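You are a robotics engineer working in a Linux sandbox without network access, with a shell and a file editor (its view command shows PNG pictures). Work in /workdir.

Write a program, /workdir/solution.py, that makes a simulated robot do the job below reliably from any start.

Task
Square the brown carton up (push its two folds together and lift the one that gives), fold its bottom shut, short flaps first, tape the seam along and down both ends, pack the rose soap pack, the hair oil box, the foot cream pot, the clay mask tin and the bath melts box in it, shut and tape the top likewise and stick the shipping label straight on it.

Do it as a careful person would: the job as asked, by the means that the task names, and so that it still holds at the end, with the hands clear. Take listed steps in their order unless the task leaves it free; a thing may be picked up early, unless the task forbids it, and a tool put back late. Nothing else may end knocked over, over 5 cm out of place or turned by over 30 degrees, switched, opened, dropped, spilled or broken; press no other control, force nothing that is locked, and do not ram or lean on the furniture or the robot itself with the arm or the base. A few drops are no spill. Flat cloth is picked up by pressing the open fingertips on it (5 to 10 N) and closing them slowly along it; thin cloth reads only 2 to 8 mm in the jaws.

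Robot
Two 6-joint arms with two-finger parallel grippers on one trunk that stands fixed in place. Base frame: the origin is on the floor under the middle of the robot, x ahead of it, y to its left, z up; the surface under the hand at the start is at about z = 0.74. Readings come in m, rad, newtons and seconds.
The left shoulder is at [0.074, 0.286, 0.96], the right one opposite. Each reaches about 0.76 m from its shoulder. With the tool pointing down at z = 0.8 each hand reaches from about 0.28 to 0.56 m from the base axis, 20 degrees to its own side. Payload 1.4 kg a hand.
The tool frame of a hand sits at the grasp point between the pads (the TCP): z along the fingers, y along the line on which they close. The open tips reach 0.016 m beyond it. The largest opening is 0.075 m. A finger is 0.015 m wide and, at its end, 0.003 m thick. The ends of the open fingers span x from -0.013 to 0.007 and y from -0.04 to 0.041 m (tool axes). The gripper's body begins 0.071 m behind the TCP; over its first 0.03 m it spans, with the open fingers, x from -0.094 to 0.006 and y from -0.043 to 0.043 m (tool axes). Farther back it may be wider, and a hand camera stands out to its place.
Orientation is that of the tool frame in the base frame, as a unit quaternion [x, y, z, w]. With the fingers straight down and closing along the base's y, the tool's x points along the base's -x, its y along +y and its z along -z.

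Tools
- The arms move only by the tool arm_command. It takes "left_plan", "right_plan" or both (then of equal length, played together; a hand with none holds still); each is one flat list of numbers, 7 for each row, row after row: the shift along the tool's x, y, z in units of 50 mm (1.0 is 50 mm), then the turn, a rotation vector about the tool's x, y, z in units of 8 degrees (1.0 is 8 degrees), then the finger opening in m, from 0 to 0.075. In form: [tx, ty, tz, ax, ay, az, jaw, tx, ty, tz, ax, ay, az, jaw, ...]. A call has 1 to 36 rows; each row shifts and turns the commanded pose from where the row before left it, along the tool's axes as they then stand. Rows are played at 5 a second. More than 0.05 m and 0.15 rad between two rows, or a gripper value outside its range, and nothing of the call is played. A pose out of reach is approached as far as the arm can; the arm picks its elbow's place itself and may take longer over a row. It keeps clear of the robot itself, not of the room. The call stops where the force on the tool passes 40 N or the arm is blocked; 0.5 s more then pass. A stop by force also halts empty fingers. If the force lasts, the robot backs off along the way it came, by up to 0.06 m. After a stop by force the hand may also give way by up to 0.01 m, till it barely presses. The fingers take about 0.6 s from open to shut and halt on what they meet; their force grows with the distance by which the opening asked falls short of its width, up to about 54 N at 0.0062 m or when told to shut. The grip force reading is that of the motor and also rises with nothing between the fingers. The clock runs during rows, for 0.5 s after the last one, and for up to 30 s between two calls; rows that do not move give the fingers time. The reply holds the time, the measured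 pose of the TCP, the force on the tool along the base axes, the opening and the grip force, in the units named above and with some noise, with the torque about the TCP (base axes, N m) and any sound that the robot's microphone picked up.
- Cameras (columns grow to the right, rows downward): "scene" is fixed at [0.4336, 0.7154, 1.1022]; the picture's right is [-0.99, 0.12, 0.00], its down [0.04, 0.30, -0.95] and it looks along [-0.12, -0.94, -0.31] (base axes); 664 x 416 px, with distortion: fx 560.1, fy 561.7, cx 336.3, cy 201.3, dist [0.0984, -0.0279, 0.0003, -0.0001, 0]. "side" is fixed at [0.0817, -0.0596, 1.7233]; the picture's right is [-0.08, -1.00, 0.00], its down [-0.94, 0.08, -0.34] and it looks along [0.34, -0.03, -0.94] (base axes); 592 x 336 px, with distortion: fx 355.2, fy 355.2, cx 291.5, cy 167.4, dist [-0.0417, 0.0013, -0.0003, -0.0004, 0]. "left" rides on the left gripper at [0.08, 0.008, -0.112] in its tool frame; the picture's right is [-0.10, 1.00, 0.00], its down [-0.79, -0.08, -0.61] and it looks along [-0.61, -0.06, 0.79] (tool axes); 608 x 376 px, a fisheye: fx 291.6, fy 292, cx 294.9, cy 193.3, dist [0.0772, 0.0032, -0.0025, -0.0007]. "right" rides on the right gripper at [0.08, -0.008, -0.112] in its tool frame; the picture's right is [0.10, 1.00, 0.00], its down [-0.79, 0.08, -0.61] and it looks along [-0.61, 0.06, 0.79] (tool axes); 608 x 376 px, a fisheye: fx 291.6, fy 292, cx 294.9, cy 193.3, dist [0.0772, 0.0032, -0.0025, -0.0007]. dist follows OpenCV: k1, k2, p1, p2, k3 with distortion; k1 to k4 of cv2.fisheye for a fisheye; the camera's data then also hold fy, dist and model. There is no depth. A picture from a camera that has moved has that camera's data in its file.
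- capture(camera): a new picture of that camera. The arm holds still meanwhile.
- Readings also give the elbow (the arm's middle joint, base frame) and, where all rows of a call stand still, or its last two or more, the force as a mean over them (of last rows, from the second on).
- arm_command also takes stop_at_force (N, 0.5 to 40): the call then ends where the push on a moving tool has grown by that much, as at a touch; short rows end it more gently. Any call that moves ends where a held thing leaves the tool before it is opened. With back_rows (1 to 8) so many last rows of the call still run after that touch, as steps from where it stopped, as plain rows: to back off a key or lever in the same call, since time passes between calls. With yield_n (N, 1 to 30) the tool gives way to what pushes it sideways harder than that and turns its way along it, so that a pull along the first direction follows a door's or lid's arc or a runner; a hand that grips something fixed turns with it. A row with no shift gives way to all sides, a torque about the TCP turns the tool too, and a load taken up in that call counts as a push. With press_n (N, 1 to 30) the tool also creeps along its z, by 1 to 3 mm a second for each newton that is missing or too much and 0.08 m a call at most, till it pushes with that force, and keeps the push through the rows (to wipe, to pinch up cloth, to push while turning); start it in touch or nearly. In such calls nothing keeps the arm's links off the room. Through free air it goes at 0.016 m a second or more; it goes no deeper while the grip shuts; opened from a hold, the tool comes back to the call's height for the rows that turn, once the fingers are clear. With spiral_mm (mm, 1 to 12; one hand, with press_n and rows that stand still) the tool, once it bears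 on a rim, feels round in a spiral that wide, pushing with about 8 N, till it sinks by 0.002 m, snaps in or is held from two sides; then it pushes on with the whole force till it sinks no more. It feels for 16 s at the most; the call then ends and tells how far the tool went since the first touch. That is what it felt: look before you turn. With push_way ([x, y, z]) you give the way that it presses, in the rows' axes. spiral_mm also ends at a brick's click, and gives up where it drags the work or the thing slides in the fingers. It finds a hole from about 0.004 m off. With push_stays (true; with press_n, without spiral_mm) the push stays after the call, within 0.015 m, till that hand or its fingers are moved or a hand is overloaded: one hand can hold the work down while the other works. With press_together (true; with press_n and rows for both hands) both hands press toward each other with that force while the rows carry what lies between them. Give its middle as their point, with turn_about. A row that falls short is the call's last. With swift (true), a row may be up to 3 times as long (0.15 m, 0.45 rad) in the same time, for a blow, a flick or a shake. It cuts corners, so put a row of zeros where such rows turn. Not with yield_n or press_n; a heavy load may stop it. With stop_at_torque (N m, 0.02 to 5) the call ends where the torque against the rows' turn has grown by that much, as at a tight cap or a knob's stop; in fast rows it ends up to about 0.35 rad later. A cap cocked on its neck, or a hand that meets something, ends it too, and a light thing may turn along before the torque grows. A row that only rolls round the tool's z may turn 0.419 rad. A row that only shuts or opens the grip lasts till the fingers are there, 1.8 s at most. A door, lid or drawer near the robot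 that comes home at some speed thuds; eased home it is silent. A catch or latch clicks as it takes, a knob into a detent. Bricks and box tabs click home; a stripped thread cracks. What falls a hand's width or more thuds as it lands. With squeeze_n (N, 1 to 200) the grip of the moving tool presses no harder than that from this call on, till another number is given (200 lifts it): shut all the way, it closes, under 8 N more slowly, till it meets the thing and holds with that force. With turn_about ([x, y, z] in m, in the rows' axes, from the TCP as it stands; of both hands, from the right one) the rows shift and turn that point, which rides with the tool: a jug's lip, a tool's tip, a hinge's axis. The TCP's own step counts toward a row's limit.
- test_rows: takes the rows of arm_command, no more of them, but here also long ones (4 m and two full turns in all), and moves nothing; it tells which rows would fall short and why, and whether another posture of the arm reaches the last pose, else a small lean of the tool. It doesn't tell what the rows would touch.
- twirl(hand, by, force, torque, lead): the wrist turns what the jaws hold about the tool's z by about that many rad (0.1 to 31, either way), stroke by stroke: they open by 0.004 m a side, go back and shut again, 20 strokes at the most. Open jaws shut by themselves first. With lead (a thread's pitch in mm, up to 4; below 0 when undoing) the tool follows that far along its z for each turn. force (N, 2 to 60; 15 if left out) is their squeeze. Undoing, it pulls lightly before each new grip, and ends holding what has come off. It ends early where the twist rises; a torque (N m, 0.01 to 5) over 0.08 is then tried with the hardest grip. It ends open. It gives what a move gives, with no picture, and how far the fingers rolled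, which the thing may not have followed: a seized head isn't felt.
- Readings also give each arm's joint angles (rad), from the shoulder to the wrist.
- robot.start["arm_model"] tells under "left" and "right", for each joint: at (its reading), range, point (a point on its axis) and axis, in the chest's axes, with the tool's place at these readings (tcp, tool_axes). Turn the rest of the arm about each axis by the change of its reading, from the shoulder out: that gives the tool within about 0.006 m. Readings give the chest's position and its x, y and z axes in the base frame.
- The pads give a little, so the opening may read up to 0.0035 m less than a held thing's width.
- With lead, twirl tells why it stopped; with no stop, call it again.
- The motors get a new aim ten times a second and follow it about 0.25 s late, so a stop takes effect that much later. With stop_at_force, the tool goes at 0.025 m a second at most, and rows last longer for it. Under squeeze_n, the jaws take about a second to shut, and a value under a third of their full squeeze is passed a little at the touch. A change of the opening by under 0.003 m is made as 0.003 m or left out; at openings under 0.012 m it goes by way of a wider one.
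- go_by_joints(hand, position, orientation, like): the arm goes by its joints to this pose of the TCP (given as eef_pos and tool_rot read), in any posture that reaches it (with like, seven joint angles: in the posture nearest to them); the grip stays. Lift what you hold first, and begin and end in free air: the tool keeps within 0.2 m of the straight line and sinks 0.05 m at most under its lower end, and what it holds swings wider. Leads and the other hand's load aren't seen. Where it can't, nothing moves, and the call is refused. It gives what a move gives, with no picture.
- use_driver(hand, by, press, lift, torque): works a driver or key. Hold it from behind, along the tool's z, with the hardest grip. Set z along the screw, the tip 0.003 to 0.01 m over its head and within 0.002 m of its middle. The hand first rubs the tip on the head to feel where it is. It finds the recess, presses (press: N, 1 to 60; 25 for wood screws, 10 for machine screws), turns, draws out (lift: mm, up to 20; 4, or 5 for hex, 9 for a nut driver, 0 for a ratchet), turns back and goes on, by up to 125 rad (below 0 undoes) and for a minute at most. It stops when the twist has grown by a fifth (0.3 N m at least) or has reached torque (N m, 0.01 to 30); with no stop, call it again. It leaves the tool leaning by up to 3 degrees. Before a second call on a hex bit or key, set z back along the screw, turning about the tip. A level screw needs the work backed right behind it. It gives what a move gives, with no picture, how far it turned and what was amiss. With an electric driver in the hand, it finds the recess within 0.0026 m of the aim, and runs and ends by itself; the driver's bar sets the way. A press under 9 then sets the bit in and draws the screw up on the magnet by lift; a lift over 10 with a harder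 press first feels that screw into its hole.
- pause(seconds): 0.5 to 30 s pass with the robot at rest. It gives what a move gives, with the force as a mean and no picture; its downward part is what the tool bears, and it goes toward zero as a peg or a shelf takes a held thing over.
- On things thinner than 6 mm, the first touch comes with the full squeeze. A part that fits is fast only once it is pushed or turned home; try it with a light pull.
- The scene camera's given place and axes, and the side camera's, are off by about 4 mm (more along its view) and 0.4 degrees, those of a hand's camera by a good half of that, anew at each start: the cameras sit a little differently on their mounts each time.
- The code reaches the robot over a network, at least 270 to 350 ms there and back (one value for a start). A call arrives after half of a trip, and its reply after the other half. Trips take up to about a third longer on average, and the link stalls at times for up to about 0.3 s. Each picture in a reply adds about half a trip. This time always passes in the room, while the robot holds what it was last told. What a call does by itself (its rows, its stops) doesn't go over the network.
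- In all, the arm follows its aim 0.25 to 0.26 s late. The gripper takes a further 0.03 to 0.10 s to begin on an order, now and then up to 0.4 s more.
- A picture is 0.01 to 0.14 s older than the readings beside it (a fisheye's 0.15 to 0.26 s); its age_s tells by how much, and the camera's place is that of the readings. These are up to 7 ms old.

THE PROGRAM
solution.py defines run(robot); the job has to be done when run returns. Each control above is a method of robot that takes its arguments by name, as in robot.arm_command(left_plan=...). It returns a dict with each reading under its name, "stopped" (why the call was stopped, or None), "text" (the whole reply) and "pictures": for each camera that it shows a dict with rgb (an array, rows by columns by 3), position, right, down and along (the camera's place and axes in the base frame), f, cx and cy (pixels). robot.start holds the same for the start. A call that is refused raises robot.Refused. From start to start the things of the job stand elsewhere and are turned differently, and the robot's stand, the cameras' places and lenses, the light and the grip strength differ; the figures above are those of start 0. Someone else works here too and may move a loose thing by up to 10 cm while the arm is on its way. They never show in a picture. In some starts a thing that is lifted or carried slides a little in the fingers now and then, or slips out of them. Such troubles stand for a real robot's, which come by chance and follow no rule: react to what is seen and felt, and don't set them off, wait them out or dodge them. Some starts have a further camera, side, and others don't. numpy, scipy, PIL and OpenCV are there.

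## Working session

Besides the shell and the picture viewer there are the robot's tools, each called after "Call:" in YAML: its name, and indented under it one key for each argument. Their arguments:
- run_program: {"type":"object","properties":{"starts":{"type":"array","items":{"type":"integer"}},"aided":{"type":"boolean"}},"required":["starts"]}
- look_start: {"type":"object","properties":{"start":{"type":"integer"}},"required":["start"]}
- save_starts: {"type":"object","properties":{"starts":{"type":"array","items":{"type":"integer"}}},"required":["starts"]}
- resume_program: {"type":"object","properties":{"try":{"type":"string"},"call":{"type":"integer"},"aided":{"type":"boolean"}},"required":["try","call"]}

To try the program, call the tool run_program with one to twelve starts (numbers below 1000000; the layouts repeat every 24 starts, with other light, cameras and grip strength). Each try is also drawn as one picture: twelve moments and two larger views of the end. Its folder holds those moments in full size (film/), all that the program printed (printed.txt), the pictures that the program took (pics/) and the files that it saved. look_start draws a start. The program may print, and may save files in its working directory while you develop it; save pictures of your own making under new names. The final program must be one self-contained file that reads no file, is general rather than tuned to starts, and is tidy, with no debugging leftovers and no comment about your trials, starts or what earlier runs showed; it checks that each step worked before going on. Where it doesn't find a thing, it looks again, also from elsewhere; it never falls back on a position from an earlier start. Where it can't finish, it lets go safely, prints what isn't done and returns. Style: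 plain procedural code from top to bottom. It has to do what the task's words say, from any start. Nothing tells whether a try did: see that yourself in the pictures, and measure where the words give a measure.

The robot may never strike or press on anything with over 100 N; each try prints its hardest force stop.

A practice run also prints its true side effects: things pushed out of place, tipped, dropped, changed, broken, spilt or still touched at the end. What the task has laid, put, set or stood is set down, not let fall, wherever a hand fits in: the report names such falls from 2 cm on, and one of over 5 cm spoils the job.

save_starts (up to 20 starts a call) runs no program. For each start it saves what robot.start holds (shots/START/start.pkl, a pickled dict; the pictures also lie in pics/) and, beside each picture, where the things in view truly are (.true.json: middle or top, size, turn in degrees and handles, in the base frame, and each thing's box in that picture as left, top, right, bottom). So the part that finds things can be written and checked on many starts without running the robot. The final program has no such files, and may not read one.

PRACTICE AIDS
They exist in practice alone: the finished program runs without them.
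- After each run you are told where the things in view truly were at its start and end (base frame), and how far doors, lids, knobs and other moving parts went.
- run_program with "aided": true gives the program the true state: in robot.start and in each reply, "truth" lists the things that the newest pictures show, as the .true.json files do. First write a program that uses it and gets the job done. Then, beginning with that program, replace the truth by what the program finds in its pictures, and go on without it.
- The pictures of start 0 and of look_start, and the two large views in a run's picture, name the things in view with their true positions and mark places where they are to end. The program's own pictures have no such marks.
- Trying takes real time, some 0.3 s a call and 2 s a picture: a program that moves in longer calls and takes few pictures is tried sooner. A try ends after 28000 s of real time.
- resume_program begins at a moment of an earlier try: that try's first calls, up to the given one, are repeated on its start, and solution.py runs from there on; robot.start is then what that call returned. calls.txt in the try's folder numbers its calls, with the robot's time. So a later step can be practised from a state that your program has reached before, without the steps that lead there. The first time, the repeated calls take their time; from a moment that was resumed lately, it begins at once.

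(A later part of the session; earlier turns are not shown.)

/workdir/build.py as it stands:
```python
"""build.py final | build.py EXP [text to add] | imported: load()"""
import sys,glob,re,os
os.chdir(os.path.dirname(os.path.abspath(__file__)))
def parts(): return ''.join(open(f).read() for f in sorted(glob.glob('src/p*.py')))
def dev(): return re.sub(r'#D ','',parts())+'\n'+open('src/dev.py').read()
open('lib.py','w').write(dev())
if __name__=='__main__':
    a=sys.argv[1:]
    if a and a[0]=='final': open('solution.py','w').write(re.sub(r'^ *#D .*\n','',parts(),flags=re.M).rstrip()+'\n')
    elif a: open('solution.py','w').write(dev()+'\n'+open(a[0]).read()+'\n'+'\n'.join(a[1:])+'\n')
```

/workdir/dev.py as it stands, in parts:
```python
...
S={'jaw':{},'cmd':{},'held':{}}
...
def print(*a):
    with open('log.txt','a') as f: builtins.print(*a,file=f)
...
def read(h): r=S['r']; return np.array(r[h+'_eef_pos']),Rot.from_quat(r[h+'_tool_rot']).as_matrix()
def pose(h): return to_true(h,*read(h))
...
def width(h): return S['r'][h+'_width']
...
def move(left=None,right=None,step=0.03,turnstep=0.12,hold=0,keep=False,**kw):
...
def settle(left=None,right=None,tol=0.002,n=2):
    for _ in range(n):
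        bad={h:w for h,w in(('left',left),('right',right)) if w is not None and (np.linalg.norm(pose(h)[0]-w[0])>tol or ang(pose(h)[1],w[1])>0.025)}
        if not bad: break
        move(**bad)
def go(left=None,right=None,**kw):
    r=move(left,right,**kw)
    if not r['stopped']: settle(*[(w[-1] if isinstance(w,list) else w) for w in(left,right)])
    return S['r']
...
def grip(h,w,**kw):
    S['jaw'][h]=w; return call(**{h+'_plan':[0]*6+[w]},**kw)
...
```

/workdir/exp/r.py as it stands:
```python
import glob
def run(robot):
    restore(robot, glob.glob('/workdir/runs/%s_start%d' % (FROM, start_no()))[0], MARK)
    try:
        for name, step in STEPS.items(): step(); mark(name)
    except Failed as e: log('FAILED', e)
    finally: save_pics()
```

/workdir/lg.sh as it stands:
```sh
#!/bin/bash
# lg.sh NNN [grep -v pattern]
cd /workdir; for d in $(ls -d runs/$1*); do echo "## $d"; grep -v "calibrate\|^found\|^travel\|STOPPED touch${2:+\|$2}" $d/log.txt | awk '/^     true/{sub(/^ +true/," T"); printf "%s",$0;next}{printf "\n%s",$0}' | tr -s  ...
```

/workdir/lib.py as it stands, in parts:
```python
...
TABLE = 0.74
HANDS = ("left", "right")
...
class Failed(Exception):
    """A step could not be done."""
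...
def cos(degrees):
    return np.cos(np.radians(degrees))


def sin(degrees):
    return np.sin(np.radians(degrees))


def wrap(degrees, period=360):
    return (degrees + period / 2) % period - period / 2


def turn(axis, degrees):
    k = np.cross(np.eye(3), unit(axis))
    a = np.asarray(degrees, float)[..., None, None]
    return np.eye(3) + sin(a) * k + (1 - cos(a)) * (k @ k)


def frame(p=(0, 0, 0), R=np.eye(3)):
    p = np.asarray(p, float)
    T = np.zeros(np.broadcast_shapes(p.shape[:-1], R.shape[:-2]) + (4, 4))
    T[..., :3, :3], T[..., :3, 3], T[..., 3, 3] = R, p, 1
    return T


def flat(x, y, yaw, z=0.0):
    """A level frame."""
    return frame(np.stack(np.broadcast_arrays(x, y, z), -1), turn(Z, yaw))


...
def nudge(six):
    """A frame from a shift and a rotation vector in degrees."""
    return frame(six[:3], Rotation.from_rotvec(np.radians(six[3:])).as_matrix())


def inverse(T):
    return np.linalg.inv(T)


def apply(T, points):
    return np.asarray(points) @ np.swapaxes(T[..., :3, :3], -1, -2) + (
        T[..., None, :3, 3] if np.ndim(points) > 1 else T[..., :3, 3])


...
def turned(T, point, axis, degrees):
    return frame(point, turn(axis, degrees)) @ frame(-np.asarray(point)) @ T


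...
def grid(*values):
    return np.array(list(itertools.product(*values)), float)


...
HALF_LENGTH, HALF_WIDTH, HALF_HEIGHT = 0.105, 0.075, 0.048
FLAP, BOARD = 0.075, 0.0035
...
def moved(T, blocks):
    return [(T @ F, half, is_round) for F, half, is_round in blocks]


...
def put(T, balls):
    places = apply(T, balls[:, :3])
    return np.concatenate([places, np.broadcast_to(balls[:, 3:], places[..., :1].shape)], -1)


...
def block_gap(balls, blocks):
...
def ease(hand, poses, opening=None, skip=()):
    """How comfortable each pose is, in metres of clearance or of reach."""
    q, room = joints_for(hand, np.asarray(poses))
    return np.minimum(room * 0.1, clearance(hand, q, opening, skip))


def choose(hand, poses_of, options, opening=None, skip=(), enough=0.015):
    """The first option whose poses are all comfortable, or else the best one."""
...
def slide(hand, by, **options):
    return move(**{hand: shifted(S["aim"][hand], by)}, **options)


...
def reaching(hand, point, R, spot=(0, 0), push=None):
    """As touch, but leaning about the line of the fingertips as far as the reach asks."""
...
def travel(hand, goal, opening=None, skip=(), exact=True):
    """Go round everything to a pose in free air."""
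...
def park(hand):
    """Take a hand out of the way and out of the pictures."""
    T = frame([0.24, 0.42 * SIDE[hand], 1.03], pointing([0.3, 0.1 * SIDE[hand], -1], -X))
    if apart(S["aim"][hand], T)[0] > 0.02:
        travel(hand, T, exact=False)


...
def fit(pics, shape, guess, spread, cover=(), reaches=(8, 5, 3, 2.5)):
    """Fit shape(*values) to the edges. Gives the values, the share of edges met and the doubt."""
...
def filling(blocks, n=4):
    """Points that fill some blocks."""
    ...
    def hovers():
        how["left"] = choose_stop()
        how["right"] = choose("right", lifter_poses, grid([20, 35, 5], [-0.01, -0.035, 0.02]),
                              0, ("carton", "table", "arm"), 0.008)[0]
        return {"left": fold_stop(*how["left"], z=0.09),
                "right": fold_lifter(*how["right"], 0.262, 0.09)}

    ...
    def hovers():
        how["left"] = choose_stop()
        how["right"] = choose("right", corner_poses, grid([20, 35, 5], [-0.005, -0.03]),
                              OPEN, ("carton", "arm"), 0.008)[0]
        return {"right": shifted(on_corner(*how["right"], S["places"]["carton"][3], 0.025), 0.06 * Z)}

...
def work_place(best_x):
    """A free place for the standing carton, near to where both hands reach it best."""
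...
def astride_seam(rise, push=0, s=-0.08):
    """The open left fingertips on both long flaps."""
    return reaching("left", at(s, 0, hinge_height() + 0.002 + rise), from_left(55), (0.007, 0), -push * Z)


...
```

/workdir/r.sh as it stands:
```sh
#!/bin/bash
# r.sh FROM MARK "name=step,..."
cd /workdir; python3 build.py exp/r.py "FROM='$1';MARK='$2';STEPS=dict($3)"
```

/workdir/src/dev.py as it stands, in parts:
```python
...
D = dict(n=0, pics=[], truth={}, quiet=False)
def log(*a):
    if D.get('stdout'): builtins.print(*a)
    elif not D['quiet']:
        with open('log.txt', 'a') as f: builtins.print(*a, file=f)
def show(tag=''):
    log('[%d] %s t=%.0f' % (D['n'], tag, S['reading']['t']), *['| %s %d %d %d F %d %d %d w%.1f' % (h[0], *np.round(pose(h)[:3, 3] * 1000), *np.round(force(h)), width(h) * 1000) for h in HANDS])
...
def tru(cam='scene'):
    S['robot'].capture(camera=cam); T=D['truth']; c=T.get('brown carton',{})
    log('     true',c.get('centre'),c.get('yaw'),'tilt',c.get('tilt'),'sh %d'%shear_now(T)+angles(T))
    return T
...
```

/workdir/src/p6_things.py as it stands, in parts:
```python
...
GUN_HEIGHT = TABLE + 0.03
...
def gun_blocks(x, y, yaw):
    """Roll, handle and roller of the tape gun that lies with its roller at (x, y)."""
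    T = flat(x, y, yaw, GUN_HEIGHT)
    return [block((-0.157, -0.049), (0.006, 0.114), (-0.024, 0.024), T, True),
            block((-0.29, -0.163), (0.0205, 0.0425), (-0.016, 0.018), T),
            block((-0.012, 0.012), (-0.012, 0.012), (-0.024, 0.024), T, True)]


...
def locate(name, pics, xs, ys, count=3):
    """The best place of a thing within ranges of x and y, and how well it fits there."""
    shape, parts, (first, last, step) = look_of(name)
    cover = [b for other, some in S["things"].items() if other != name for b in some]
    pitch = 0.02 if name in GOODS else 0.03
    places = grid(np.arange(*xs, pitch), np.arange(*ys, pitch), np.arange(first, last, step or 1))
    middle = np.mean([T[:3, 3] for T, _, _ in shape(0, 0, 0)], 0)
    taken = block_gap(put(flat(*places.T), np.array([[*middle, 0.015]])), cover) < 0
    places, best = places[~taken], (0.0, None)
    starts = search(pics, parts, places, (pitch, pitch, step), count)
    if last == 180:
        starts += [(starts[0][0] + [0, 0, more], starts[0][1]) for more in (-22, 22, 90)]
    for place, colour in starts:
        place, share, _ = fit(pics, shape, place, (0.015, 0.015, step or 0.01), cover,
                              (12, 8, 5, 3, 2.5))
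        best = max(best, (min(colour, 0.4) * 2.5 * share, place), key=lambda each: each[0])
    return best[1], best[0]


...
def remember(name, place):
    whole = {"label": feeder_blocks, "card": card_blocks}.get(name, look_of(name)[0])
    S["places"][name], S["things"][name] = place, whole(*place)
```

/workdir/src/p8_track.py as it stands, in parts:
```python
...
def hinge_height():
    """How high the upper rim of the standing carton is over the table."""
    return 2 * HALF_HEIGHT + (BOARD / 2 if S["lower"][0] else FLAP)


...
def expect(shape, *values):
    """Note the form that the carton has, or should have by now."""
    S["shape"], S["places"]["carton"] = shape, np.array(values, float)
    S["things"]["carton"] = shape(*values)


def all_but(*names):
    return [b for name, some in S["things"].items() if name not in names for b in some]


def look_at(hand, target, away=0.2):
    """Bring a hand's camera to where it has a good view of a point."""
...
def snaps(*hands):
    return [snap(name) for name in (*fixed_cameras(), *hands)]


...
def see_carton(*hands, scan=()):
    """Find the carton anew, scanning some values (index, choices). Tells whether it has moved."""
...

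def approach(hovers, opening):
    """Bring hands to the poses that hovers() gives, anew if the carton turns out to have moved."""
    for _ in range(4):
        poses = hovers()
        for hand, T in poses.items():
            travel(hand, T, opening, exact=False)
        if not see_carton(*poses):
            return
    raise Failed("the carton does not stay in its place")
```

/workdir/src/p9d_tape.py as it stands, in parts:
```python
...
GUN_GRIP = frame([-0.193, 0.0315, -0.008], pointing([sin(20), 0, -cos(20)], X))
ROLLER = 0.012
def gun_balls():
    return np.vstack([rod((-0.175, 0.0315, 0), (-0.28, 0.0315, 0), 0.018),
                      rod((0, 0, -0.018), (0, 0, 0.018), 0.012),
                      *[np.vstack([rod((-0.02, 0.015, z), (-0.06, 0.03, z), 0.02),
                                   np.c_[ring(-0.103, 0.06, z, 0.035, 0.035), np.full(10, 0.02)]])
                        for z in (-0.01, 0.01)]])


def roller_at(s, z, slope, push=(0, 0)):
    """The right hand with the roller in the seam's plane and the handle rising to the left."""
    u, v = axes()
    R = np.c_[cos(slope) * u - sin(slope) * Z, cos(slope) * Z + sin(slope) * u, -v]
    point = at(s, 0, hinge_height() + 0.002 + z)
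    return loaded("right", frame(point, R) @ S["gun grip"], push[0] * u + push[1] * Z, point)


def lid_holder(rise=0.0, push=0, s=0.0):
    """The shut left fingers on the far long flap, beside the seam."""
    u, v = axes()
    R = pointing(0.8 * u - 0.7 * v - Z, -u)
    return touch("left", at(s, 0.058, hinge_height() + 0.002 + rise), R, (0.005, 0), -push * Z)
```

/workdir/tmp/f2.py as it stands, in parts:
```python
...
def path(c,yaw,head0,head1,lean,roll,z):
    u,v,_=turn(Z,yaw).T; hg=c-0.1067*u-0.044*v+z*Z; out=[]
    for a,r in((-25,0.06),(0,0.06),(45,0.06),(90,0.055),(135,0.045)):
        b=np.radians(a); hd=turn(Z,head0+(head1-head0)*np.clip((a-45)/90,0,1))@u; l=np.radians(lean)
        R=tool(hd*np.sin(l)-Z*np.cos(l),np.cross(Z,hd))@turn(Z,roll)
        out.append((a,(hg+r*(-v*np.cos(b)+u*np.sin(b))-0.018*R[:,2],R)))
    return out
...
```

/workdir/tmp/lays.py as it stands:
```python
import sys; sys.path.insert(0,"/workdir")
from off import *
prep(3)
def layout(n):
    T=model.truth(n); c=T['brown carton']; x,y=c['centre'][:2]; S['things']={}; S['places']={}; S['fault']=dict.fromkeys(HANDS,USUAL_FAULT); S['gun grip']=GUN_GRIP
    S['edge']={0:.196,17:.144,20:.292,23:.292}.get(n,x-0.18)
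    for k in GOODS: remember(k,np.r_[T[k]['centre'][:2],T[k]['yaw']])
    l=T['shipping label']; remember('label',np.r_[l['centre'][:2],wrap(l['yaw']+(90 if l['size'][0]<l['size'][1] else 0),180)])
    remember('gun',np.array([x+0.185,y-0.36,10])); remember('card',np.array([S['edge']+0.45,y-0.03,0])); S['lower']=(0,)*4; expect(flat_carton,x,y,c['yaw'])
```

View /workdir/runs/062_start6/film.png

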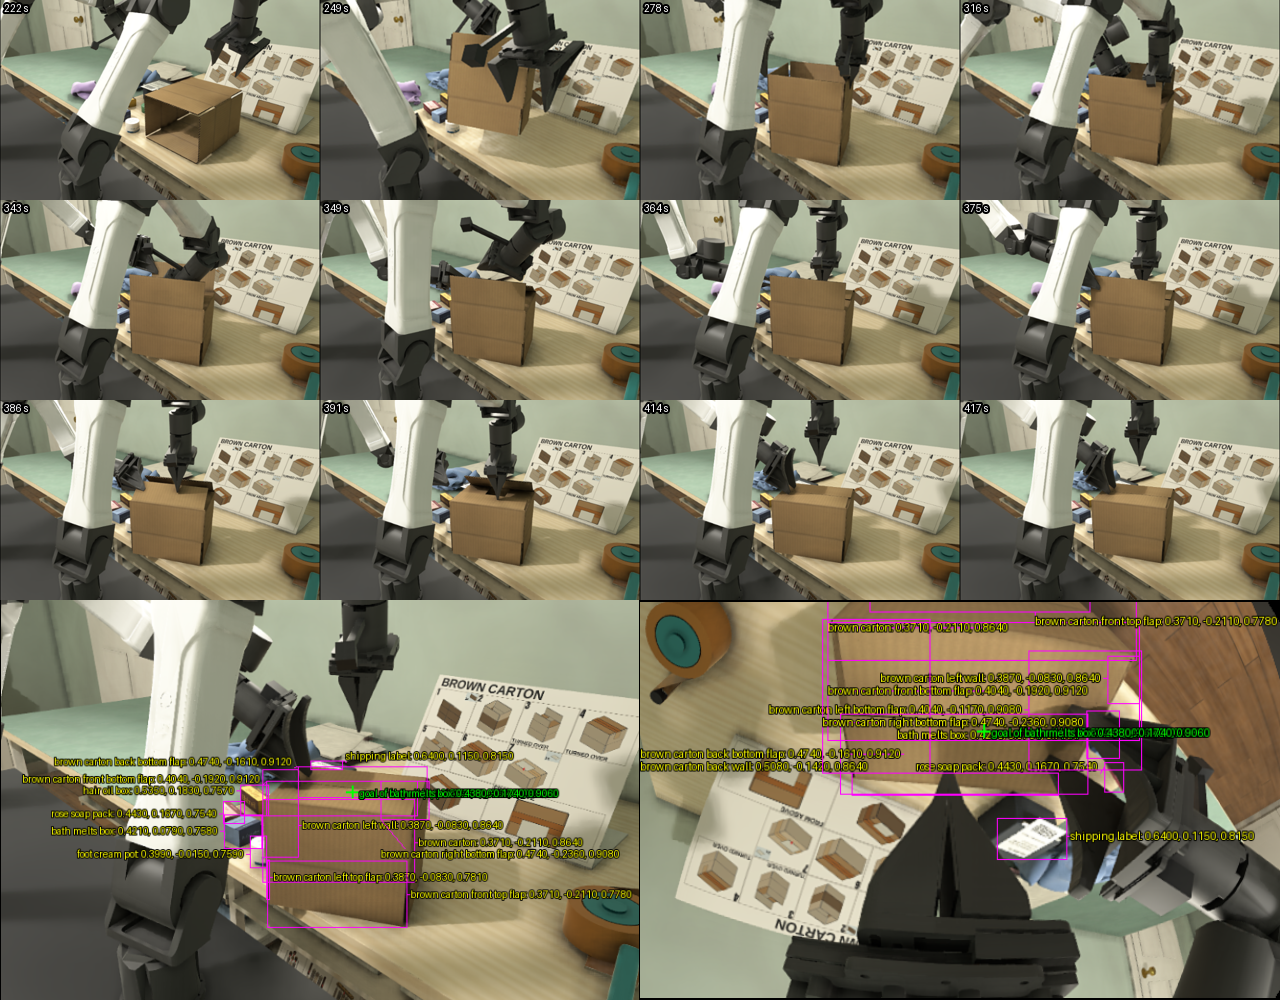

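```bash
cd /workdir; for r in 041 042 043; do echo "## $r"; awk '/^def run/{f=1} f' runs/$r*/solution.py | cut -c1-240 | head -40; done; grep -n "def side_hold\|def gshow\|^GG" -A4 runs/044*/solution.py | cut -c1-240; cat runs/044*/log.txt | cut -c1-200 | head -40; cat gunm.py | head -20
```

```text
## 041
def run(robot):
    init(robot,n=213); S['jaw']['right']=S['jaw']['left']=0; top=0.908; c,yaw=box(); u,v,_=turn(Z,yaw).T
    T=far_right(c,yaw,top,50); go(right=[(T[0]+0.03*Z,T[1]),T]); move(right=far_right(c,yaw,top,60),keep=True); show('on'); look()
    grip('left',0.012); move(left=far_pinch(c,yaw,top,60,0.05)); look()
    move(right=[far_right(c,yaw,top,75,F=5),far_right(c,yaw,top,90,F=20)],keep=True,step=0.01); show('down'); c,yaw=box(); cap('scene')
    T=near_left(c,yaw,top,-15); go(left=[(T[0]+0.06*Z-0.04*u,T[1],0.05),(T[0]+0.035*Z,T[1]),T]); look()
    for aa in(((0,1),(15,2)),((30,3),),((45,4),),((60,5),),((75,6),),((90,20),)):
        move(left=[near_left(c,yaw,top,a,F=F) for a,F in aa],step=0.015,keep=True); show('arc %d'%aa[-1][0]); look()
    T=far_right(c,yaw,top,90); move(right=(T[0]+0.08*Z,T[1])); show(); c,yaw=box(); cap('scene'); cap('right'); cap('left')
## 042
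def run(robot):
    init(robot,n=225); S['jaw']['right']=0; top=0.908; c,yaw=box(); u,v,_=turn(Z,yaw).T
    move(right=press(c,yaw,top,1,90,0.045,9)); show('lighter'); look()
    go(left=[far_pinch(c,yaw,top,60,0.07),near_pinch(c,yaw,top,0,0.07)+(0.04,),near_pinch(c,yaw,top,0)]); grip('left',0); show('pinch'); look()
    for a in(15,30,45,62):
        move(left=near_pinch(c,yaw,top,a),keep=True); show('roll %d'%a); look(); print(S['r']['left_torque'])
    cap('scene')
    T=press(c,yaw,top,-1,50); U=press(c,yaw,top,1,50)
    go(right=[(U[0]+0.03*Z,U[1]),(T[0]+0.03*Z,T[1]),T]); show('on'); look()
    grip('left',0.012); move(left=near_pinch(c,yaw,top,58,0.05)); look()
    move(right=[press(c,yaw,top,-1,75,F=5),press(c,yaw,top,-1,90,F=10)],keep=True,step=0.01); show('down'); c,yaw=box(); cap('scene')
    move(right=[press(c,yaw,top,-1,60),press(c,yaw,top,-1,30,0.1)]); c,yaw=box(); cap('right')
    go(left=[straddle(c,yaw,top,0.06,-0.15)+(0.05,),straddle(c,yaw,top,0.055,-0.08)]); 
    move(left=straddle(c,yaw,top,0,-0.08,F=-18*Z),step=0.012); show('straddle'); c,yaw=box(); cap('scene'); cap('right'); cap('left')
## 043
def run(robot):
    init(robot,n=262); top=0.914; c=A([0.38,-0.174,0]); yaw=-56
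    T=pose('right'); go(right=(A([0.33,-0.36,1.0]),tool([0.4,0,-1],[-1,0,0]))); take_gun(); c,yaw=box()
    Rl=lambda *a:roller(c,yaw,*a)
    jgo('right',Rl(0.16,top+0.0,80),floor=0.9); go(right=Rl(0.14,top-0.05,97)); gshow('near',c,yaw); look(); cap('scene'); print(S['truth'].get('teal tape gun'))
    move(right=Rl(0.1205,top-0.05,97,(-6,0)),step=0.005,keep=True); gshow('press',c,yaw); look(); pause(2); print(S['r']['text'])
    for z in(-0.03,-0.01,0):
        move(right=Rl(0.1205,top+z,97,(-6,2)),step=0.007,keep=True); gshow('up',c,yaw)
    move(right=[Rl(0.1085+0.012*np.cos(b),top+0.012*np.sin(b),90,(-6*np.cos(b),-6*np.sin(b))) for b in(0.5,1,1.57)],step=0.007,keep=True); gshow('round',c,yaw); look()
    for s,al in((0.08,80),(0.05,80),(0.02,80)):
        move(right=Rl(s,top+0.012,al,(-2,-8)),step=0.01,keep=True); gshow('along',c,yaw); look()
    cap('scene'); cap('right')
   carton [0.316, -0.217, 0.864] -56.0 90 bB=90 fB=90 lB=90 rB=90 lT=0 bW=90 lW=89
   SOUND ['heard: rip, rip']
   SOUND ['heard: rip']
[304] held t=401 | l 442 -135 921 F -1 4 22 w0.0 | r 391 -181 1121 F 1 0 6 w21.7
   carton [0.333, -0.252, 0.864] -67.0 90 bB=90 fB=90 lB=90 rB=90 bT=0 bW=90 lW=89
   SOUND ['heard: rip, rip']
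[306] along t=404 | l 442 -134 921 F -2 4 21 w0.0 | r 350 -116 1119 F 0 0 9 w21.7
     roller suv [-0.036  0.012  0.923] alpha 72 axle z -0.056 [-0.3, 0.21, 0.01]
   carton [0.333, -0.252, 0.864] -67.0 90 bB=90 fB=90 lB=90 rB=90 bT=0 bW=90 lW=89
   SOUND ['heard: snap']
[308] along t=406 | l 442 -134 921 F -1 4 21 w0.0 | r 297 -60 1079 F 1 0 -3 w21.7
     roller suv [-0.084 -0.018  0.889] alpha 64 axle z 0.046 [0.12, 0.09, -0.02]
   carton [0.333, -0.252, 0.864] -67.0 90 bB=90 fB=90 lB=90 rB=90 bT=0 bW=90 lW=89
[310] along t=410 | l 442 -134 921 F -2 4 21 w0.0 | r 252 16 1067 F 0 -3 -6 w21.7
     roller suv [-0.155  0.     0.882] alpha 59 axle z -0.011 [0.15, 0.2, 0.02]
   carton [0.333, -0.252, 0.864] -67.0 90 bB=90 fB=90 lB=90 rB=90 bT=0 bW=90 lW=89
   CLOSE hands 0.010
[312] round t=413 | l 442 -135 921 F -2 4 21 w0.0 | r 241 28 1044 F 0 -1 -4 w21.7
     roller suv [-0.079 -0.007  0.933] alpha 24 axle z -0.005 [0.23, 0.18, 0.04]
   carton [0.333, -0.252, 0.864] -67.0 90 bB=90 fB=90 lB=90 rB=90 bT=0 bW=90 lW=89
   CLOSE hands 0.003
[315] down t=416 | l 442 -135 921 F -2 3 21 w0.0 | r 238 40 1011 F 0 0 -1 w21.7
     roller suv [-0.09  -0.002  0.903] alpha 23 axle z -0.022 [0.29, 0.16, 0.07]
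   CLOSE hands 0.005
[317] down t=418 | l 442 -135 921 F -2 4 20 w0.0 | r 239 39 992 F -1 0 -2 w21.7
     roller suv [-0.088 -0.002  0.885] alpha 23 axle z -0.025 [0.28, 0.19, 0.0]
[319] down t=420 | l 442 -135 921 F -2 4 20 w0.0 | r 239 40 972 F -1 0 -2 w21.7
     roller suv [-0.088 -0.001  0.865] alpha 23 axle z -0.025 [0.27, 0.12, 0.02]
[321] cut t=422 | l 442 -135 921 F -3 4 20 w0.0 | r 247 34 1000 F 0 2 -6 w21.7
     roller suv [-0.115  0.013  0.852] alpha 39 axle z -0.069 [0.28, 0.14, -0.01]
[323] cut t=424 | l 442 -135 921 F -3 4 21 w0.0 | r 256 19 1017 F 0 2 -4 w21.7
     roller suv [-0.124  0.011  0.848] alpha 48 axle z -0.060 [0.22, 0.08, -0.03]
[325] cut t=426 | l 442 -135 921 F -2 4 20 w0.0 | r 266 1 1033 F 0 3 -5 w21.7
     roller suv [-0.133  0.007  0.85 ] alpha 58 axle z -0.051 [0.23, 0.08, -0.01]
[327] cut t=428 | l 442 -135 921 F -2 4 21 w0.0 | r 280 -19 1042 F 0 3 -3 w21.7
     roller suv [-0.139  0.005  0.849] alpha 67 axle z -0.040 [0.18, 0.04, -0.06]
[329] cut t=430 | l 442 -135 921 F -2 5 21 w0.0 | r 266 -2 1039 F 0 -2 -5 w21.7
     roller suv [-0.163  0.002  0.845] alpha 68 axle z -0.027 [0.2, 0.07, 0.09]
   carton [0.333, -0.252, 0.864] -67.0 90 bB=90 fB=90 lB=90 rB=90 bT=0 bW=90 lW=89
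import numpy as np
def circ(c,r,z,n=24): return [np.array([c[0]+r*np.cos(t),c[1]+r*np.sin(t),z]) for t in np.linspace(0,2*np.pi,n+1)]
def poly(p): return list(zip(p,p[1:]))
def boxe(x,y,z):
    E=[]
    for a in x:
        for b in y: E.append((np.array([a,b,z[0]]),np.array([a,b,z[1]])))
    for a in x:
        for c in z: E.append((np.array([a,y[0],c]),np.array([a,y[1],c])))
    for b in y:
        for c in z: E.append((np.array([x[0],b,c]),np.array([x[1],b,c])))
    return E
def gun_edges():
    E=[]
    for z in(-0.024,0.024): E+=poly(circ((0,0),0.012,z,12))+poly(circ((-0.108,0.0594),0.054,z))
    E+=poly(circ((-0.108,0.0594),0.038,0.024))
    E+=boxe((-0.292,-0.166),(0.030,0.052),(-0.017,0.017))
    E+=[(np.array([-0.012,0.0245,-0.025]),np.array([-0.012,0.0245,0.025]))]
    return E
def place(E,p,R): return [(p+R@a,p+R@b) for a,b in E]
```

```bash
cd /workdir; python3 - <<'E'
p='src/p8_track.py'; s=open(p).read()
s=s.replace('''def approach(hovers, opening):
    """Bring hands to the poses that hovers() gives, anew if the carton turns out to have moved."""
    for _ in range(4):
        poses = hovers()
        for hand, T in poses.items():
            travel(hand, T, opening, exact=False)
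        if not see_carton(*poses):
            return
    raise Failed("the carton does not stay in its place")
''','''def see_thing(name, *hands):
    """Find a thing on the table anew. Tells whether it has moved."""
    x, y, _ = before = S["places"][name]
    for attempt in range(4):
        pics = snaps(*hands)
        for span, count, needed in ((0.021, 1, 0.5), (0.14 + 0.05 * attempt, 3, 0.3)):
            place, quality = locate(name, pics, (x - span, x + span), (y - span, y + span), count)
            #D log("   seen", name, place, "%.2f" % quality, compare_thing(name, place))
            if quality > needed:
                remember(name, place)
                return attempt > 0 or np.linalg.norm((place - before)[:2]) > 0.015
        hands = [hand for hand in hands or HANDS if hand not in S["busy"]]
        for hand in hands:
            look_at(hand, np.array([x, y, TABLE]) + 0.08 * attempt * turn(Z, 120 * attempt)[0], 0.24)
    raise Failed("the %s is not seen" % name)


def approach(hovers, opening, name="carton"):
    """Bring hands to the poses that hovers() gives, anew if the thing turns out to have moved."""
    for _ in range(4):
        poses = hovers()
        for hand, T in poses.items():
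            travel(hand, T, opening, exact=False)
        if not (see_carton(*poses) if name == "carton" else see_thing(name, *poses)):
            return
    raise Failed("the %s does not stay in its place" % name)
''')
open(p,'w').write(s)
p='src/p6_things.py'; s=open(p).read()
s=s.replace('''    places, best = places[~taken], (0.0, None)
''','''    places, best = places[~taken | taken.all()], (-1.0, None)
''')
open(p,'w').write(s)
p='src/dev.py'; s=open(p).read()
s+='''def compare_thing(name,v):
    t=D['truth'].get({'gun':'teal tape gun','label':'shipping label'}.get(name,name))
    return 'err %d %d yaw %.1f'%(*np.round((v[:2]-t['centre'][:2])*1000),wrap(v[2]-t['yaw'],90)) if t else ''
'''
open(p,'w').write(s)
p='src/p9d_tape.py'; s=open(p).read()
a=s.index('def lid_holder')
s=s[:a]+'''def handle_grip(place, over, rise=0.0):
    """The right hand on the lying gun's handle, for work with its camera over the roll."""
    return flat(*place, GUN_HEIGHT + rise) @ GUN_GRIP @ frame(R=turn(Z, 0 if over else 180))


def swung(place, angle, pull=0.0):
    """The gun's place when it is turned about its roll and pulled toward the robot."""
    T = turned(flat(*place), apply(flat(*place), [-0.103, 0.06, 0]), Z, angle)
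    return np.r_[T[:2, 3] - [pull, 0], place[2] + angle]


def grip_gun(over):
    for _ in range(3):
        approach(lambda: {"right": handle_grip(S["places"]["gun"], over, 0.09)}, 0.06, "gun")
        go("right", handle_grip(S["places"]["gun"], over))
        grip("right", 0.0)
        if 0.017 < width("right") < 0.026:
            return
        let_gun_go()
    raise Failed("the tape gun cannot be gripped")


def let_gun_go():
    S["held"]["right"] = None
    grip("right", 0.06)
    slide("right", 0.09 * Z)


def shift_gun(goal):
    """Slide the gun over the table to another place."""
    grip_gun(False)
    move(right=handle_grip(goal, False, 0.001), step=0.012)
    settle("right")
    remember("gun", goal)
    let_gun_go()


def ready_gun():
    """Turn the gun so that the wrist can take it the right way round."""
    def taking(*how):
        return [handle_grip(swung(S["places"]["gun"], *how), True, rise) for rise in (0, 0.12)]

    look_at("right", apply(flat(*S["places"]["gun"], TABLE), [-0.13, 0.04, 0]))
    see_thing("gun", "right")
    S.setdefault("gun's own place", S["places"]["gun"])
    options = sorted(grid(range(0, 61, 5), [0, 0.03, 0.06]), key=lambda how: how @ [1, 300])
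    how, _ = choose("right", taking, options, 0.06, ("gun", "table", "arm"), 0.006)
    if any(how):
        shift_gun(swung(S["places"]["gun"], *np.add(how, [3, 0])))


def see_gun_in_hand():
    """Find how the gun sits in the fingers. Tells whether it is still there."""
    def shape(*slip):
        middle = frame(GUN_GRIP[:3, 3])
        T = pose("right") @ inverse(GUN_GRIP) @ middle @ nudge(np.array(slip)) @ inverse(middle)
        return moved(T @ frame(-GUN_HEIGHT * Z), gun_blocks(0, 0, 0))

    S["held"]["right"] = None
    pics = snaps(*HANDS)
    slip, share = max((fit(pics, shape, [0, 0, 0, 0, droop, 0], [0.008, 0.001, 0.005, 1.5, 6, 1.5],
                           all_but(), (12, 8, 5, 3, 2.5))[:2] for droop in (0, 8, -8)),
                      key=lambda each: each[1])
    S["gun grip"] = inverse(frame(shape(*slip)[2][0][:3, 3], shape(*slip)[2][0][:3, :3])) @ pose("right")
    #D log("   in hand", slip, "%.2f" % share); gun_truth()
    S["held"]["right"] = put(inverse(S["gun grip"]), gun_balls())
    return share > 0.25 and width("right") > 0.015


def take_gun():
    grip_gun(True)
    del S["things"]["gun"]
    S["gun grip"] = GUN_GRIP
    S["held"]["right"] = put(inverse(GUN_GRIP), gun_balls())
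    slide("right", 0.1 * Z)
    travel("right", roller_at(0.17, 0.02, 90))
    see_gun_in_hand()


def lay_tape():
    end = HALF_LENGTH + BOARD
    side = end + ROLLER
    go("right", [roller_at(side + 0.03, -0.02, 97), roller_at(side + 0.015, -0.055, 97)])
    move(right=roller_at(side, -0.055, 97, (-6, 0)), step=0.005)
    #D show("wall"); gun_truth()
    move(right=[roller_at(side, 0, 97, (-6, 2))]
         + [roller_at(end + ROLLER * cos(a), ROLLER * sin(a), 90, (-6 * cos(a), -6 * sin(a)))
            for a in (30, 60, 90)], step=0.007)
    move(right=[roller_at(s, ROLLER, 80, (-2, -8)) for s in (0.08, 0.02)], step=0.01)
    #D show("half"); gun_truth()
    move(left=[astride_seam(0.02), astride_seam(0.06, s=-0.17)])
    S["busy"] = ["right"]
    park("left")
    see_carton()
    #D show("alone"); gun_truth()


def finish_tape():
    end = HALF_LENGTH + BOARD
    side = end + ROLLER
    move(right=[roller_at(s, ROLLER, slope, (-2, -8)) for s, slope in ((-0.04, 65), (-end, 48))],
         step=0.01)
    #D show("end"); gun_truth()
    move(right=[roller_at(-end - ROLLER * sin(a), ROLLER * cos(a), 48 - a / 9, (2 * sin(a), -6 * cos(a)))
                for a in (30, 60, 90)], step=0.007)
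    #D show("round"); gun_truth()
    move(right=roller_at(0.008 - side, -0.055, 34, (2, -2)), step=0.007)
    #D show("down"); gun_truth()
    move(right=[roller_at(-side - 0.02, -0.06, 45), roller_at(-side - 0.06, -0.06, 55)], step=0.01)
    #D show("cut"); gun_truth()
    slide("right", 0.1 * Z)
    see_carton()


'''
open(p,'w').write(s)
s=open('src/dev.py').read()
s+='''def gun_truth():
    T=tru(); g=T.get('teal tape gun'); G=pose('right')@inverse(S['gun grip'])
    log('     true roller stz',np.round(1000*apply(inverse(flat(*S['places']['carton'][:3],TABLE+hinge_height())),G[:3,3])).astype(int), *( ['gun',np.round(1000*apply(inverse(G),np.array(g['centre']))).astype(int)] if g else []))
'''
open('src/dev.py','w').write(s)
E
python3 build.py; cat > tmp/wg.py <<'E'
import sys; sys.path.insert(0,"/workdir/tmp")
from lays import *
D['stdout']=0; D['quiet']=1
for n in range(0,24):
  r=[]
  for hd in(0,19):
    layout(n); remember('gun',np.r_[S['places']['gun'][:2],hd]); w=work_place(0.37); expect(standing,*w,90,0,0,0,0)
    def taking(*how): return [handle_grip(swung(S["places"]["gun"], *how), True, rise) for rise in (0, 0.12)]
    options = sorted(grid(range(0, 61, 5), [0, 0.03, 0.06]), key=lambda how: how @ [1, 300])
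    how,e=choose("right", taking, options, 0.06, ("gun", "table", "arm"), 0.006); g=swung(S['places']['gun'],*how)
    P=filling(gun_blocks(*g)); e2=ease('right',[handle_grip(p,False,z) for p in(g,S['places']['gun']) for z in(0,0.09)],0.06,('gun','table','arm')).min()
    r.append('%s e%d normal%d gap%d'%(np.array(how),e*1000,e2*1000,1000*block_gap(np.c_[P,0*P[:,0]],all_but('gun'))))
  print(n,*r,sep=' | ')
E
python3 tmp/wg.py | tr -s ' '
```

```text
0 | [15. 0.] e6 normal32 gap120 | [0. 0.] e24 normal32 gap149
1 | [30. 0.] e13 normal32 gap81 | [5. 0.] e10 normal32 gap127
2 | [20. 0.] e8 normal32 gap97 | [0. 0.] e14 normal32 gap137
3 | [30. 0.] e15 normal32 gap81 | [5. 0.] e15 normal32 gap123
4 | [20. 0.] e13 normal32 gap97 | [0. 0.] e19 normal32 gap137
5 | [25. 0.] e7 normal32 gap88 | [5. 0.] e13 normal24 gap127
6 | [35. 0.] e11 normal-1 gap75 | [10. 0.] e8 normal4 gap118
7 | [25. 0.] e12 normal32 gap88 | [0. 0.] e9 normal32 gap137
8 | [35. 0.] e11 normal32 gap75 | [10. 0.] e9 normal32 gap118
9 | [30. 0.] e8 normal32 gap81 | [10. 0.] e15 normal32 gap118
10 | [25. 0.] e6 normal32 gap88 | [5. 0.] e14 normal32 gap127
11 | [25. 0.] e6 normal32 gap88 | [5. 0.] e13 normal32 gap127
12 | [25. 0.] e11 normal32 gap88 | [0. 0.] e9 normal32 gap137
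13 | [10. 0.] e16 normal32 gap117 | [0. 0.] e32 normal32 gap137
14 | [20. 0.] e10 normal32 gap97 | [0. 0.] e17 normal32 gap137
15 | [15. 0.] e8 normal32 gap107 | [0. 0.] e27 normal32 gap137
16 | [35. 0.] e14 normal32 gap75 | [10. 0.] e12 normal32 gap118
17 | [5. 0.] e10 normal32 gap97 | [0. 0.] e32 normal32 gap130
18 | [20. 0.] e13 normal32 gap97 | [0. 0.] e19 normal32 gap137
19 | [20. 0.] e9 normal28 gap97 | [0. 0.] e14 normal15 gap137
20 | [30. 0.] e8 normal32 gap87 | [10. 0.] e15 normal32 gap124
21 | [40. 0.] e14 normal32 gap70 | [15. 0.] e13 normal32 gap106
22 | [20. 0.] e15 normal30 gap97 | [0. 0.] e20 normal15 gap137
23 | [25. 0.] e7 normal-23 gap64 | [0. 0.03] e6 normal-22 gap127
```

```bash
cd /workdir; python3 - <<'E'
p='src/p9d_tape.py'; s=open(p).read()
s=s.replace('''    return flat(*place, GUN_HEIGHT + rise) @ GUN_GRIP @ frame(R=turn(Z, 0 if over else 180))
''','''    T = flat(*place, GUN_HEIGHT + rise) @ GUN_GRIP
    if over:
        return T
    return reaching("right", apply(T, 0.016 * Z), T[:3, :3] @ turn(Z, 180))
''')
s=s.replace('''    move(right=handle_grip(goal, False, 0.001), step=0.012)
    settle("right")
''','''    go("right", flat(*goal, 0.001) @ inverse(flat(*S["places"]["gun"])) @ S["aim"]["right"], step=0.012)
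''')
s=s.replace('''    grip("right", 0.06)
    slide("right", 0.09 * Z)
''','''    grip("right", 0.06)
    slide("right", 0.05 * Z - 0.04 * S["aim"]["right"][:3, 2])
''')
open(p,'w').write(s)
E
./r.sh 062 hold "ready=lambda:(S.update(busy=['left']),ready_gun()),gun=take_gun,half=lay_tape,taped=finish_tape"
```

```text
(no output)
```

Call:
resume_program:
  try: "062_start6"
  call: 223
  aided: true

```text
start 6: the program ran to its end; ended at 510 s after 56 calls; force stops 0; side effects: order cream on the floor; order carton front bottom is still touched; order gun is still touched; picture: runs/063_start6/film.png
truly, at the start (base frame, m): brown carton middle [0.525, -0.155, 0.742], turned -90.0 degrees; rose soap pack middle [0.443, 0.167, 0.754], turned 77.0 degrees; brown carton inside top [0.483, -0.155, 0.818], turned -90.0 degrees; hair oil box middle [0.535, 0.183, 0.757], turned 78.0 degrees; foot cream pot middle [0.4, -0.02, 0.759], turned -7.0 degrees; clay mask tin middle [0.543, 0.063, 0.754], turned 20.0 degrees; bath melts box middle [0.421, 0.079, 0.758], turned 4.0 degrees; shipping label middle [0.64, 0.115, 0.815], turned -90.0 degrees; purple face cloth middle [0.452, 0.385, 0.768], its own corners [[0.475, 0.497, 0.743], [0.511, 0.38, 0.745], [0.418, 0.271, 0.743], [0.516, 0.402, 0.786]], 21% lying open; brown carton left bottom flap middle [0.443, -0.125, 0.748], turned to 0.0 degrees (shut 90.0, open 0.0); brown carton front bottom flap middle [0.439, -0.155, 0.742], turned to 0.0 degrees (shut 90.0, open 0.0); brown carton back bottom flap middle [0.439, -0.305, 0.751], turned to 0.0 degrees (shut 90.0, open 0.0); brown carton left wall middle [0.525, -0.125, 0.748], turned to 2.0 degrees (shut 90.0, open 0.0); brown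 carton right bottom flap middle [0.443, -0.335, 0.744], turned to -0.0 degrees (shut 90.0, open 0.0); brown carton back wall middle [0.525, -0.305, 0.751], turned to 178.0 degrees (shut 90.0, open 0.0); brown carton left top flap middle [0.607, -0.125, 0.748], turned to 0.0 degrees (shut 90.0, open 0.0)
truly, at the end (base frame, m): brown carton middle [0.195, 0.036, 0.747], turned -90.0 degrees; rose soap pack middle [0.453, 0.215, 0.754], turned 60.0 degrees; brown carton inside top [0.215, 0.036, 0.832], turned -90.0 degrees; hair oil box middle [0.535, 0.183, 0.757], turned 78.0 degrees; foot cream pot middle [0.514, 0.159, 0.019], turned -120.0 degrees; clay mask tin middle [0.543, 0.063, 0.754], turned 20.0 degrees; bath melts box middle [0.416, 0.165, 0.758], turned -30.0 degrees; shipping label middle [0.64, 0.115, 0.815], turned -90.0 degrees; teal tape gun middle [0.311, 0.156, 1.007], turned -66.0 degrees; brown carton back bottom flap middle [0.224, 0.036, 0.887], turned to 52.3 degrees (shut 90.0, open 0.0); brown carton back wall middle [0.298, 0.037, 0.862], turned to 90.1 degrees (shut 90.0, open 0.0); brown carton left bottom flap middle [0.212, 0.105, 0.835], turned to 87.4 degrees (shut 90.0, open 0.0); brown carton left wall middle [0.246, 0.143, 0.804], turned to 89.9 degrees (shut 90.0, open 0.0); brown carton back top flap middle [0.36, 0.037, 0.802], turned to 4.8 degrees (shut 90.0, open 0.0); brown carton left top flap middle [0.308, 0.142, 0.749], turned to 0.9 degrees (shut 90.0, open 0.0); brown carton front bottom flap middle [0.164, 0.036, 0.817], turned to 55.0 degrees (shut 90.0, open 0.0)
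truly, parts that move: brown carton left bottom flap turns from 90 (shut) to 0 (open) degrees: 0 at the start, 0 to 94.2 on the way, 87.4 at the end; brown carton front bottom flap turns from 90 (shut) to 0 (open) degrees: 0 at the start, -1.5 to 90.3 on the way, 55 at the end; brown carton back bottom flap turns from 90 (shut) to 0 (open) degrees: 0 at the start, -7.6 to 90.3 on the way, 52.3 at the end; brown carton left wall turns from 90 (shut) to 0 (open) degrees: 2 at the start, 2 to 89.9 on the way, 89.9 at the end; brown carton right bottom flap turns from 90 (shut) to 0 (open) degrees: -0 at the start, -0 to 96.4 on the way, 87.1 at the end; brown carton back wall turns from 90 (shut) to 0 (open) degrees: 178 at the start, 90.1 to 178 on the way, 90.1 at the end; brown carton left top flap turns from 90 (shut) to 0 (open) degrees: 0 at the start, 0 to 2.5 on the way, 0.9 at the end; brown carton right wall turns from 90 (shut) to 0 (open) degrees: 89.2 at the start, 87.4 to 89.2 on the way, 89.1 at the end
```

```bash
cd /workdir; ./lg.sh 063 | sed 's/ bB=90 fB=90 lB=90 rB=90//'
```

```text
## runs/063_start6

choose right viewing [ 0. 0. 35.] ease 0.037
 seen gun [ 0.705 -0.552 10.257] 0.63 err 146 -26 yaw 0.3
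choose right taking [20. 0.] ease 0.011
 seen gun [ 0.706 -0.552 10.42 ] 0.74 err 147 -26 yaw 0.4
 UNREACHABLE right [-31. 85. 14. 76. 75. -65.] -0.09
 UNREACHABLE right [-32. 76. 14. 85. 75. -66.] -0.18
== ready at call 240 t=438
 seen gun [ 0.71 -0.511 32.682] 0.70 err 145 31 yaw -0.3
 in hand [ 0.003 0. -0. -0.35 -1.285 0.247] 0.72 T [0.371, -0.211, 0.864] -61.0 tilt 90 sh 87 T roller stz [168 -9 17] gun [-140 48 3]
== gun at call 257 t=462
[261] wall t=472 | l 398 -99 920 F -1 1 18 w50.4 | r 530 -323 1045 F 6 -8 -3 w21.8 T [0.364, -0.204, 0.867] -61.0 tilt 89 sh 87 bB=90 fB=89 lB=90 rB=90 T roller stz [109 -3 -55] gun [-139 52
 [263] heard: rip
 [264] heard: rip
[264] half t=480 | l 398 -100 922 F -2 2 20 w50.4 | r 456 -219 1106 F 8 -10 0 w22.2 T [0.345, -0.185, 0.872] -67.0 tilt 89 sh 87 bB=90 fB=90 lB=90 lT=2 rB=90 T roller stz [ 76 -34 1] gun [-1
 seen [ 0.433 -0.18 -61.582 87.892 89.403 89.757 90.255 86.703] 0.08 err 52 -124 yaw 12.4 sh 89 bB=52 fB=52 lB=87 rB=87
 searched [ 0.38 -0.059 -74.382 87.884 89.412 89.757 90.269 86.703] 0.72 err -1 -3 yaw -0.4 sh 89 bB=52 fB=52 lB=87 rB=87
[269] alone t=488 | l 238 414 1033 F -2 0 -2 w50.4 | r 433 -184 1090 F 2 1 -4 w21.8 T [0.307, -0.076, 0.858] -74.0 tilt 87 sh 89 bB=52 fB=52 lB=87 rB=87 T roller stz [123 -20 -16] gun [-138 
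== half at call 270 t=488
 [271] heard: snap, thud
[272] end t=500 | l 238 414 1032 F 0 0 0 w50.4 | r 308 187 1080 F 0 -6 -6 w21.8 T [0.197, 0.036, 0.748] -90.0 tilt 42 sh 89 bB=52 bT=4 fB=52 lB=87 T roller stz [-204 -8 -23] gun [-140 49 2]
[274] round t=503 | l 238 414 1032 F 0 0 0 w50.4 | r 307 196 1064 F 0 -6 -6 w21.8 T [0.197, 0.036, 0.748] -90.0 tilt 42 sh 89 bB=52 bT=4 fB=52 lB=87 T roller stz [-141 -6 -2] gun [-138 49 2]
[276] down t=507 | l 237 414 1032 F 1 0 0 w50.4 | r 306 192 999 F 1 4 0 w21.8 T [0.196, 0.036, 0.748] -90.0 tilt 42 sh 89 bB=52 bT=4 fB=53 lB=87 T roller stz [-123 -8 -55] gun [-139 47 0]
[278] cut t=509 | l 237 414 1032 F 0 -1 0 w50.4 | r 305 201 1045 F 2 5 -2 w21.8 T [0.195, 0.036, 0.747] -90.0 tilt 42 sh 89 bB=52 bT=4 fB=55 lB=87 T roller stz [-190 -3 -47] gun [-140 49 0]
 UNREACHABLE right [ 78. 56. 14. 66. 159. 4.] -0.30
FAILED a place is out of reach of the right arm
```

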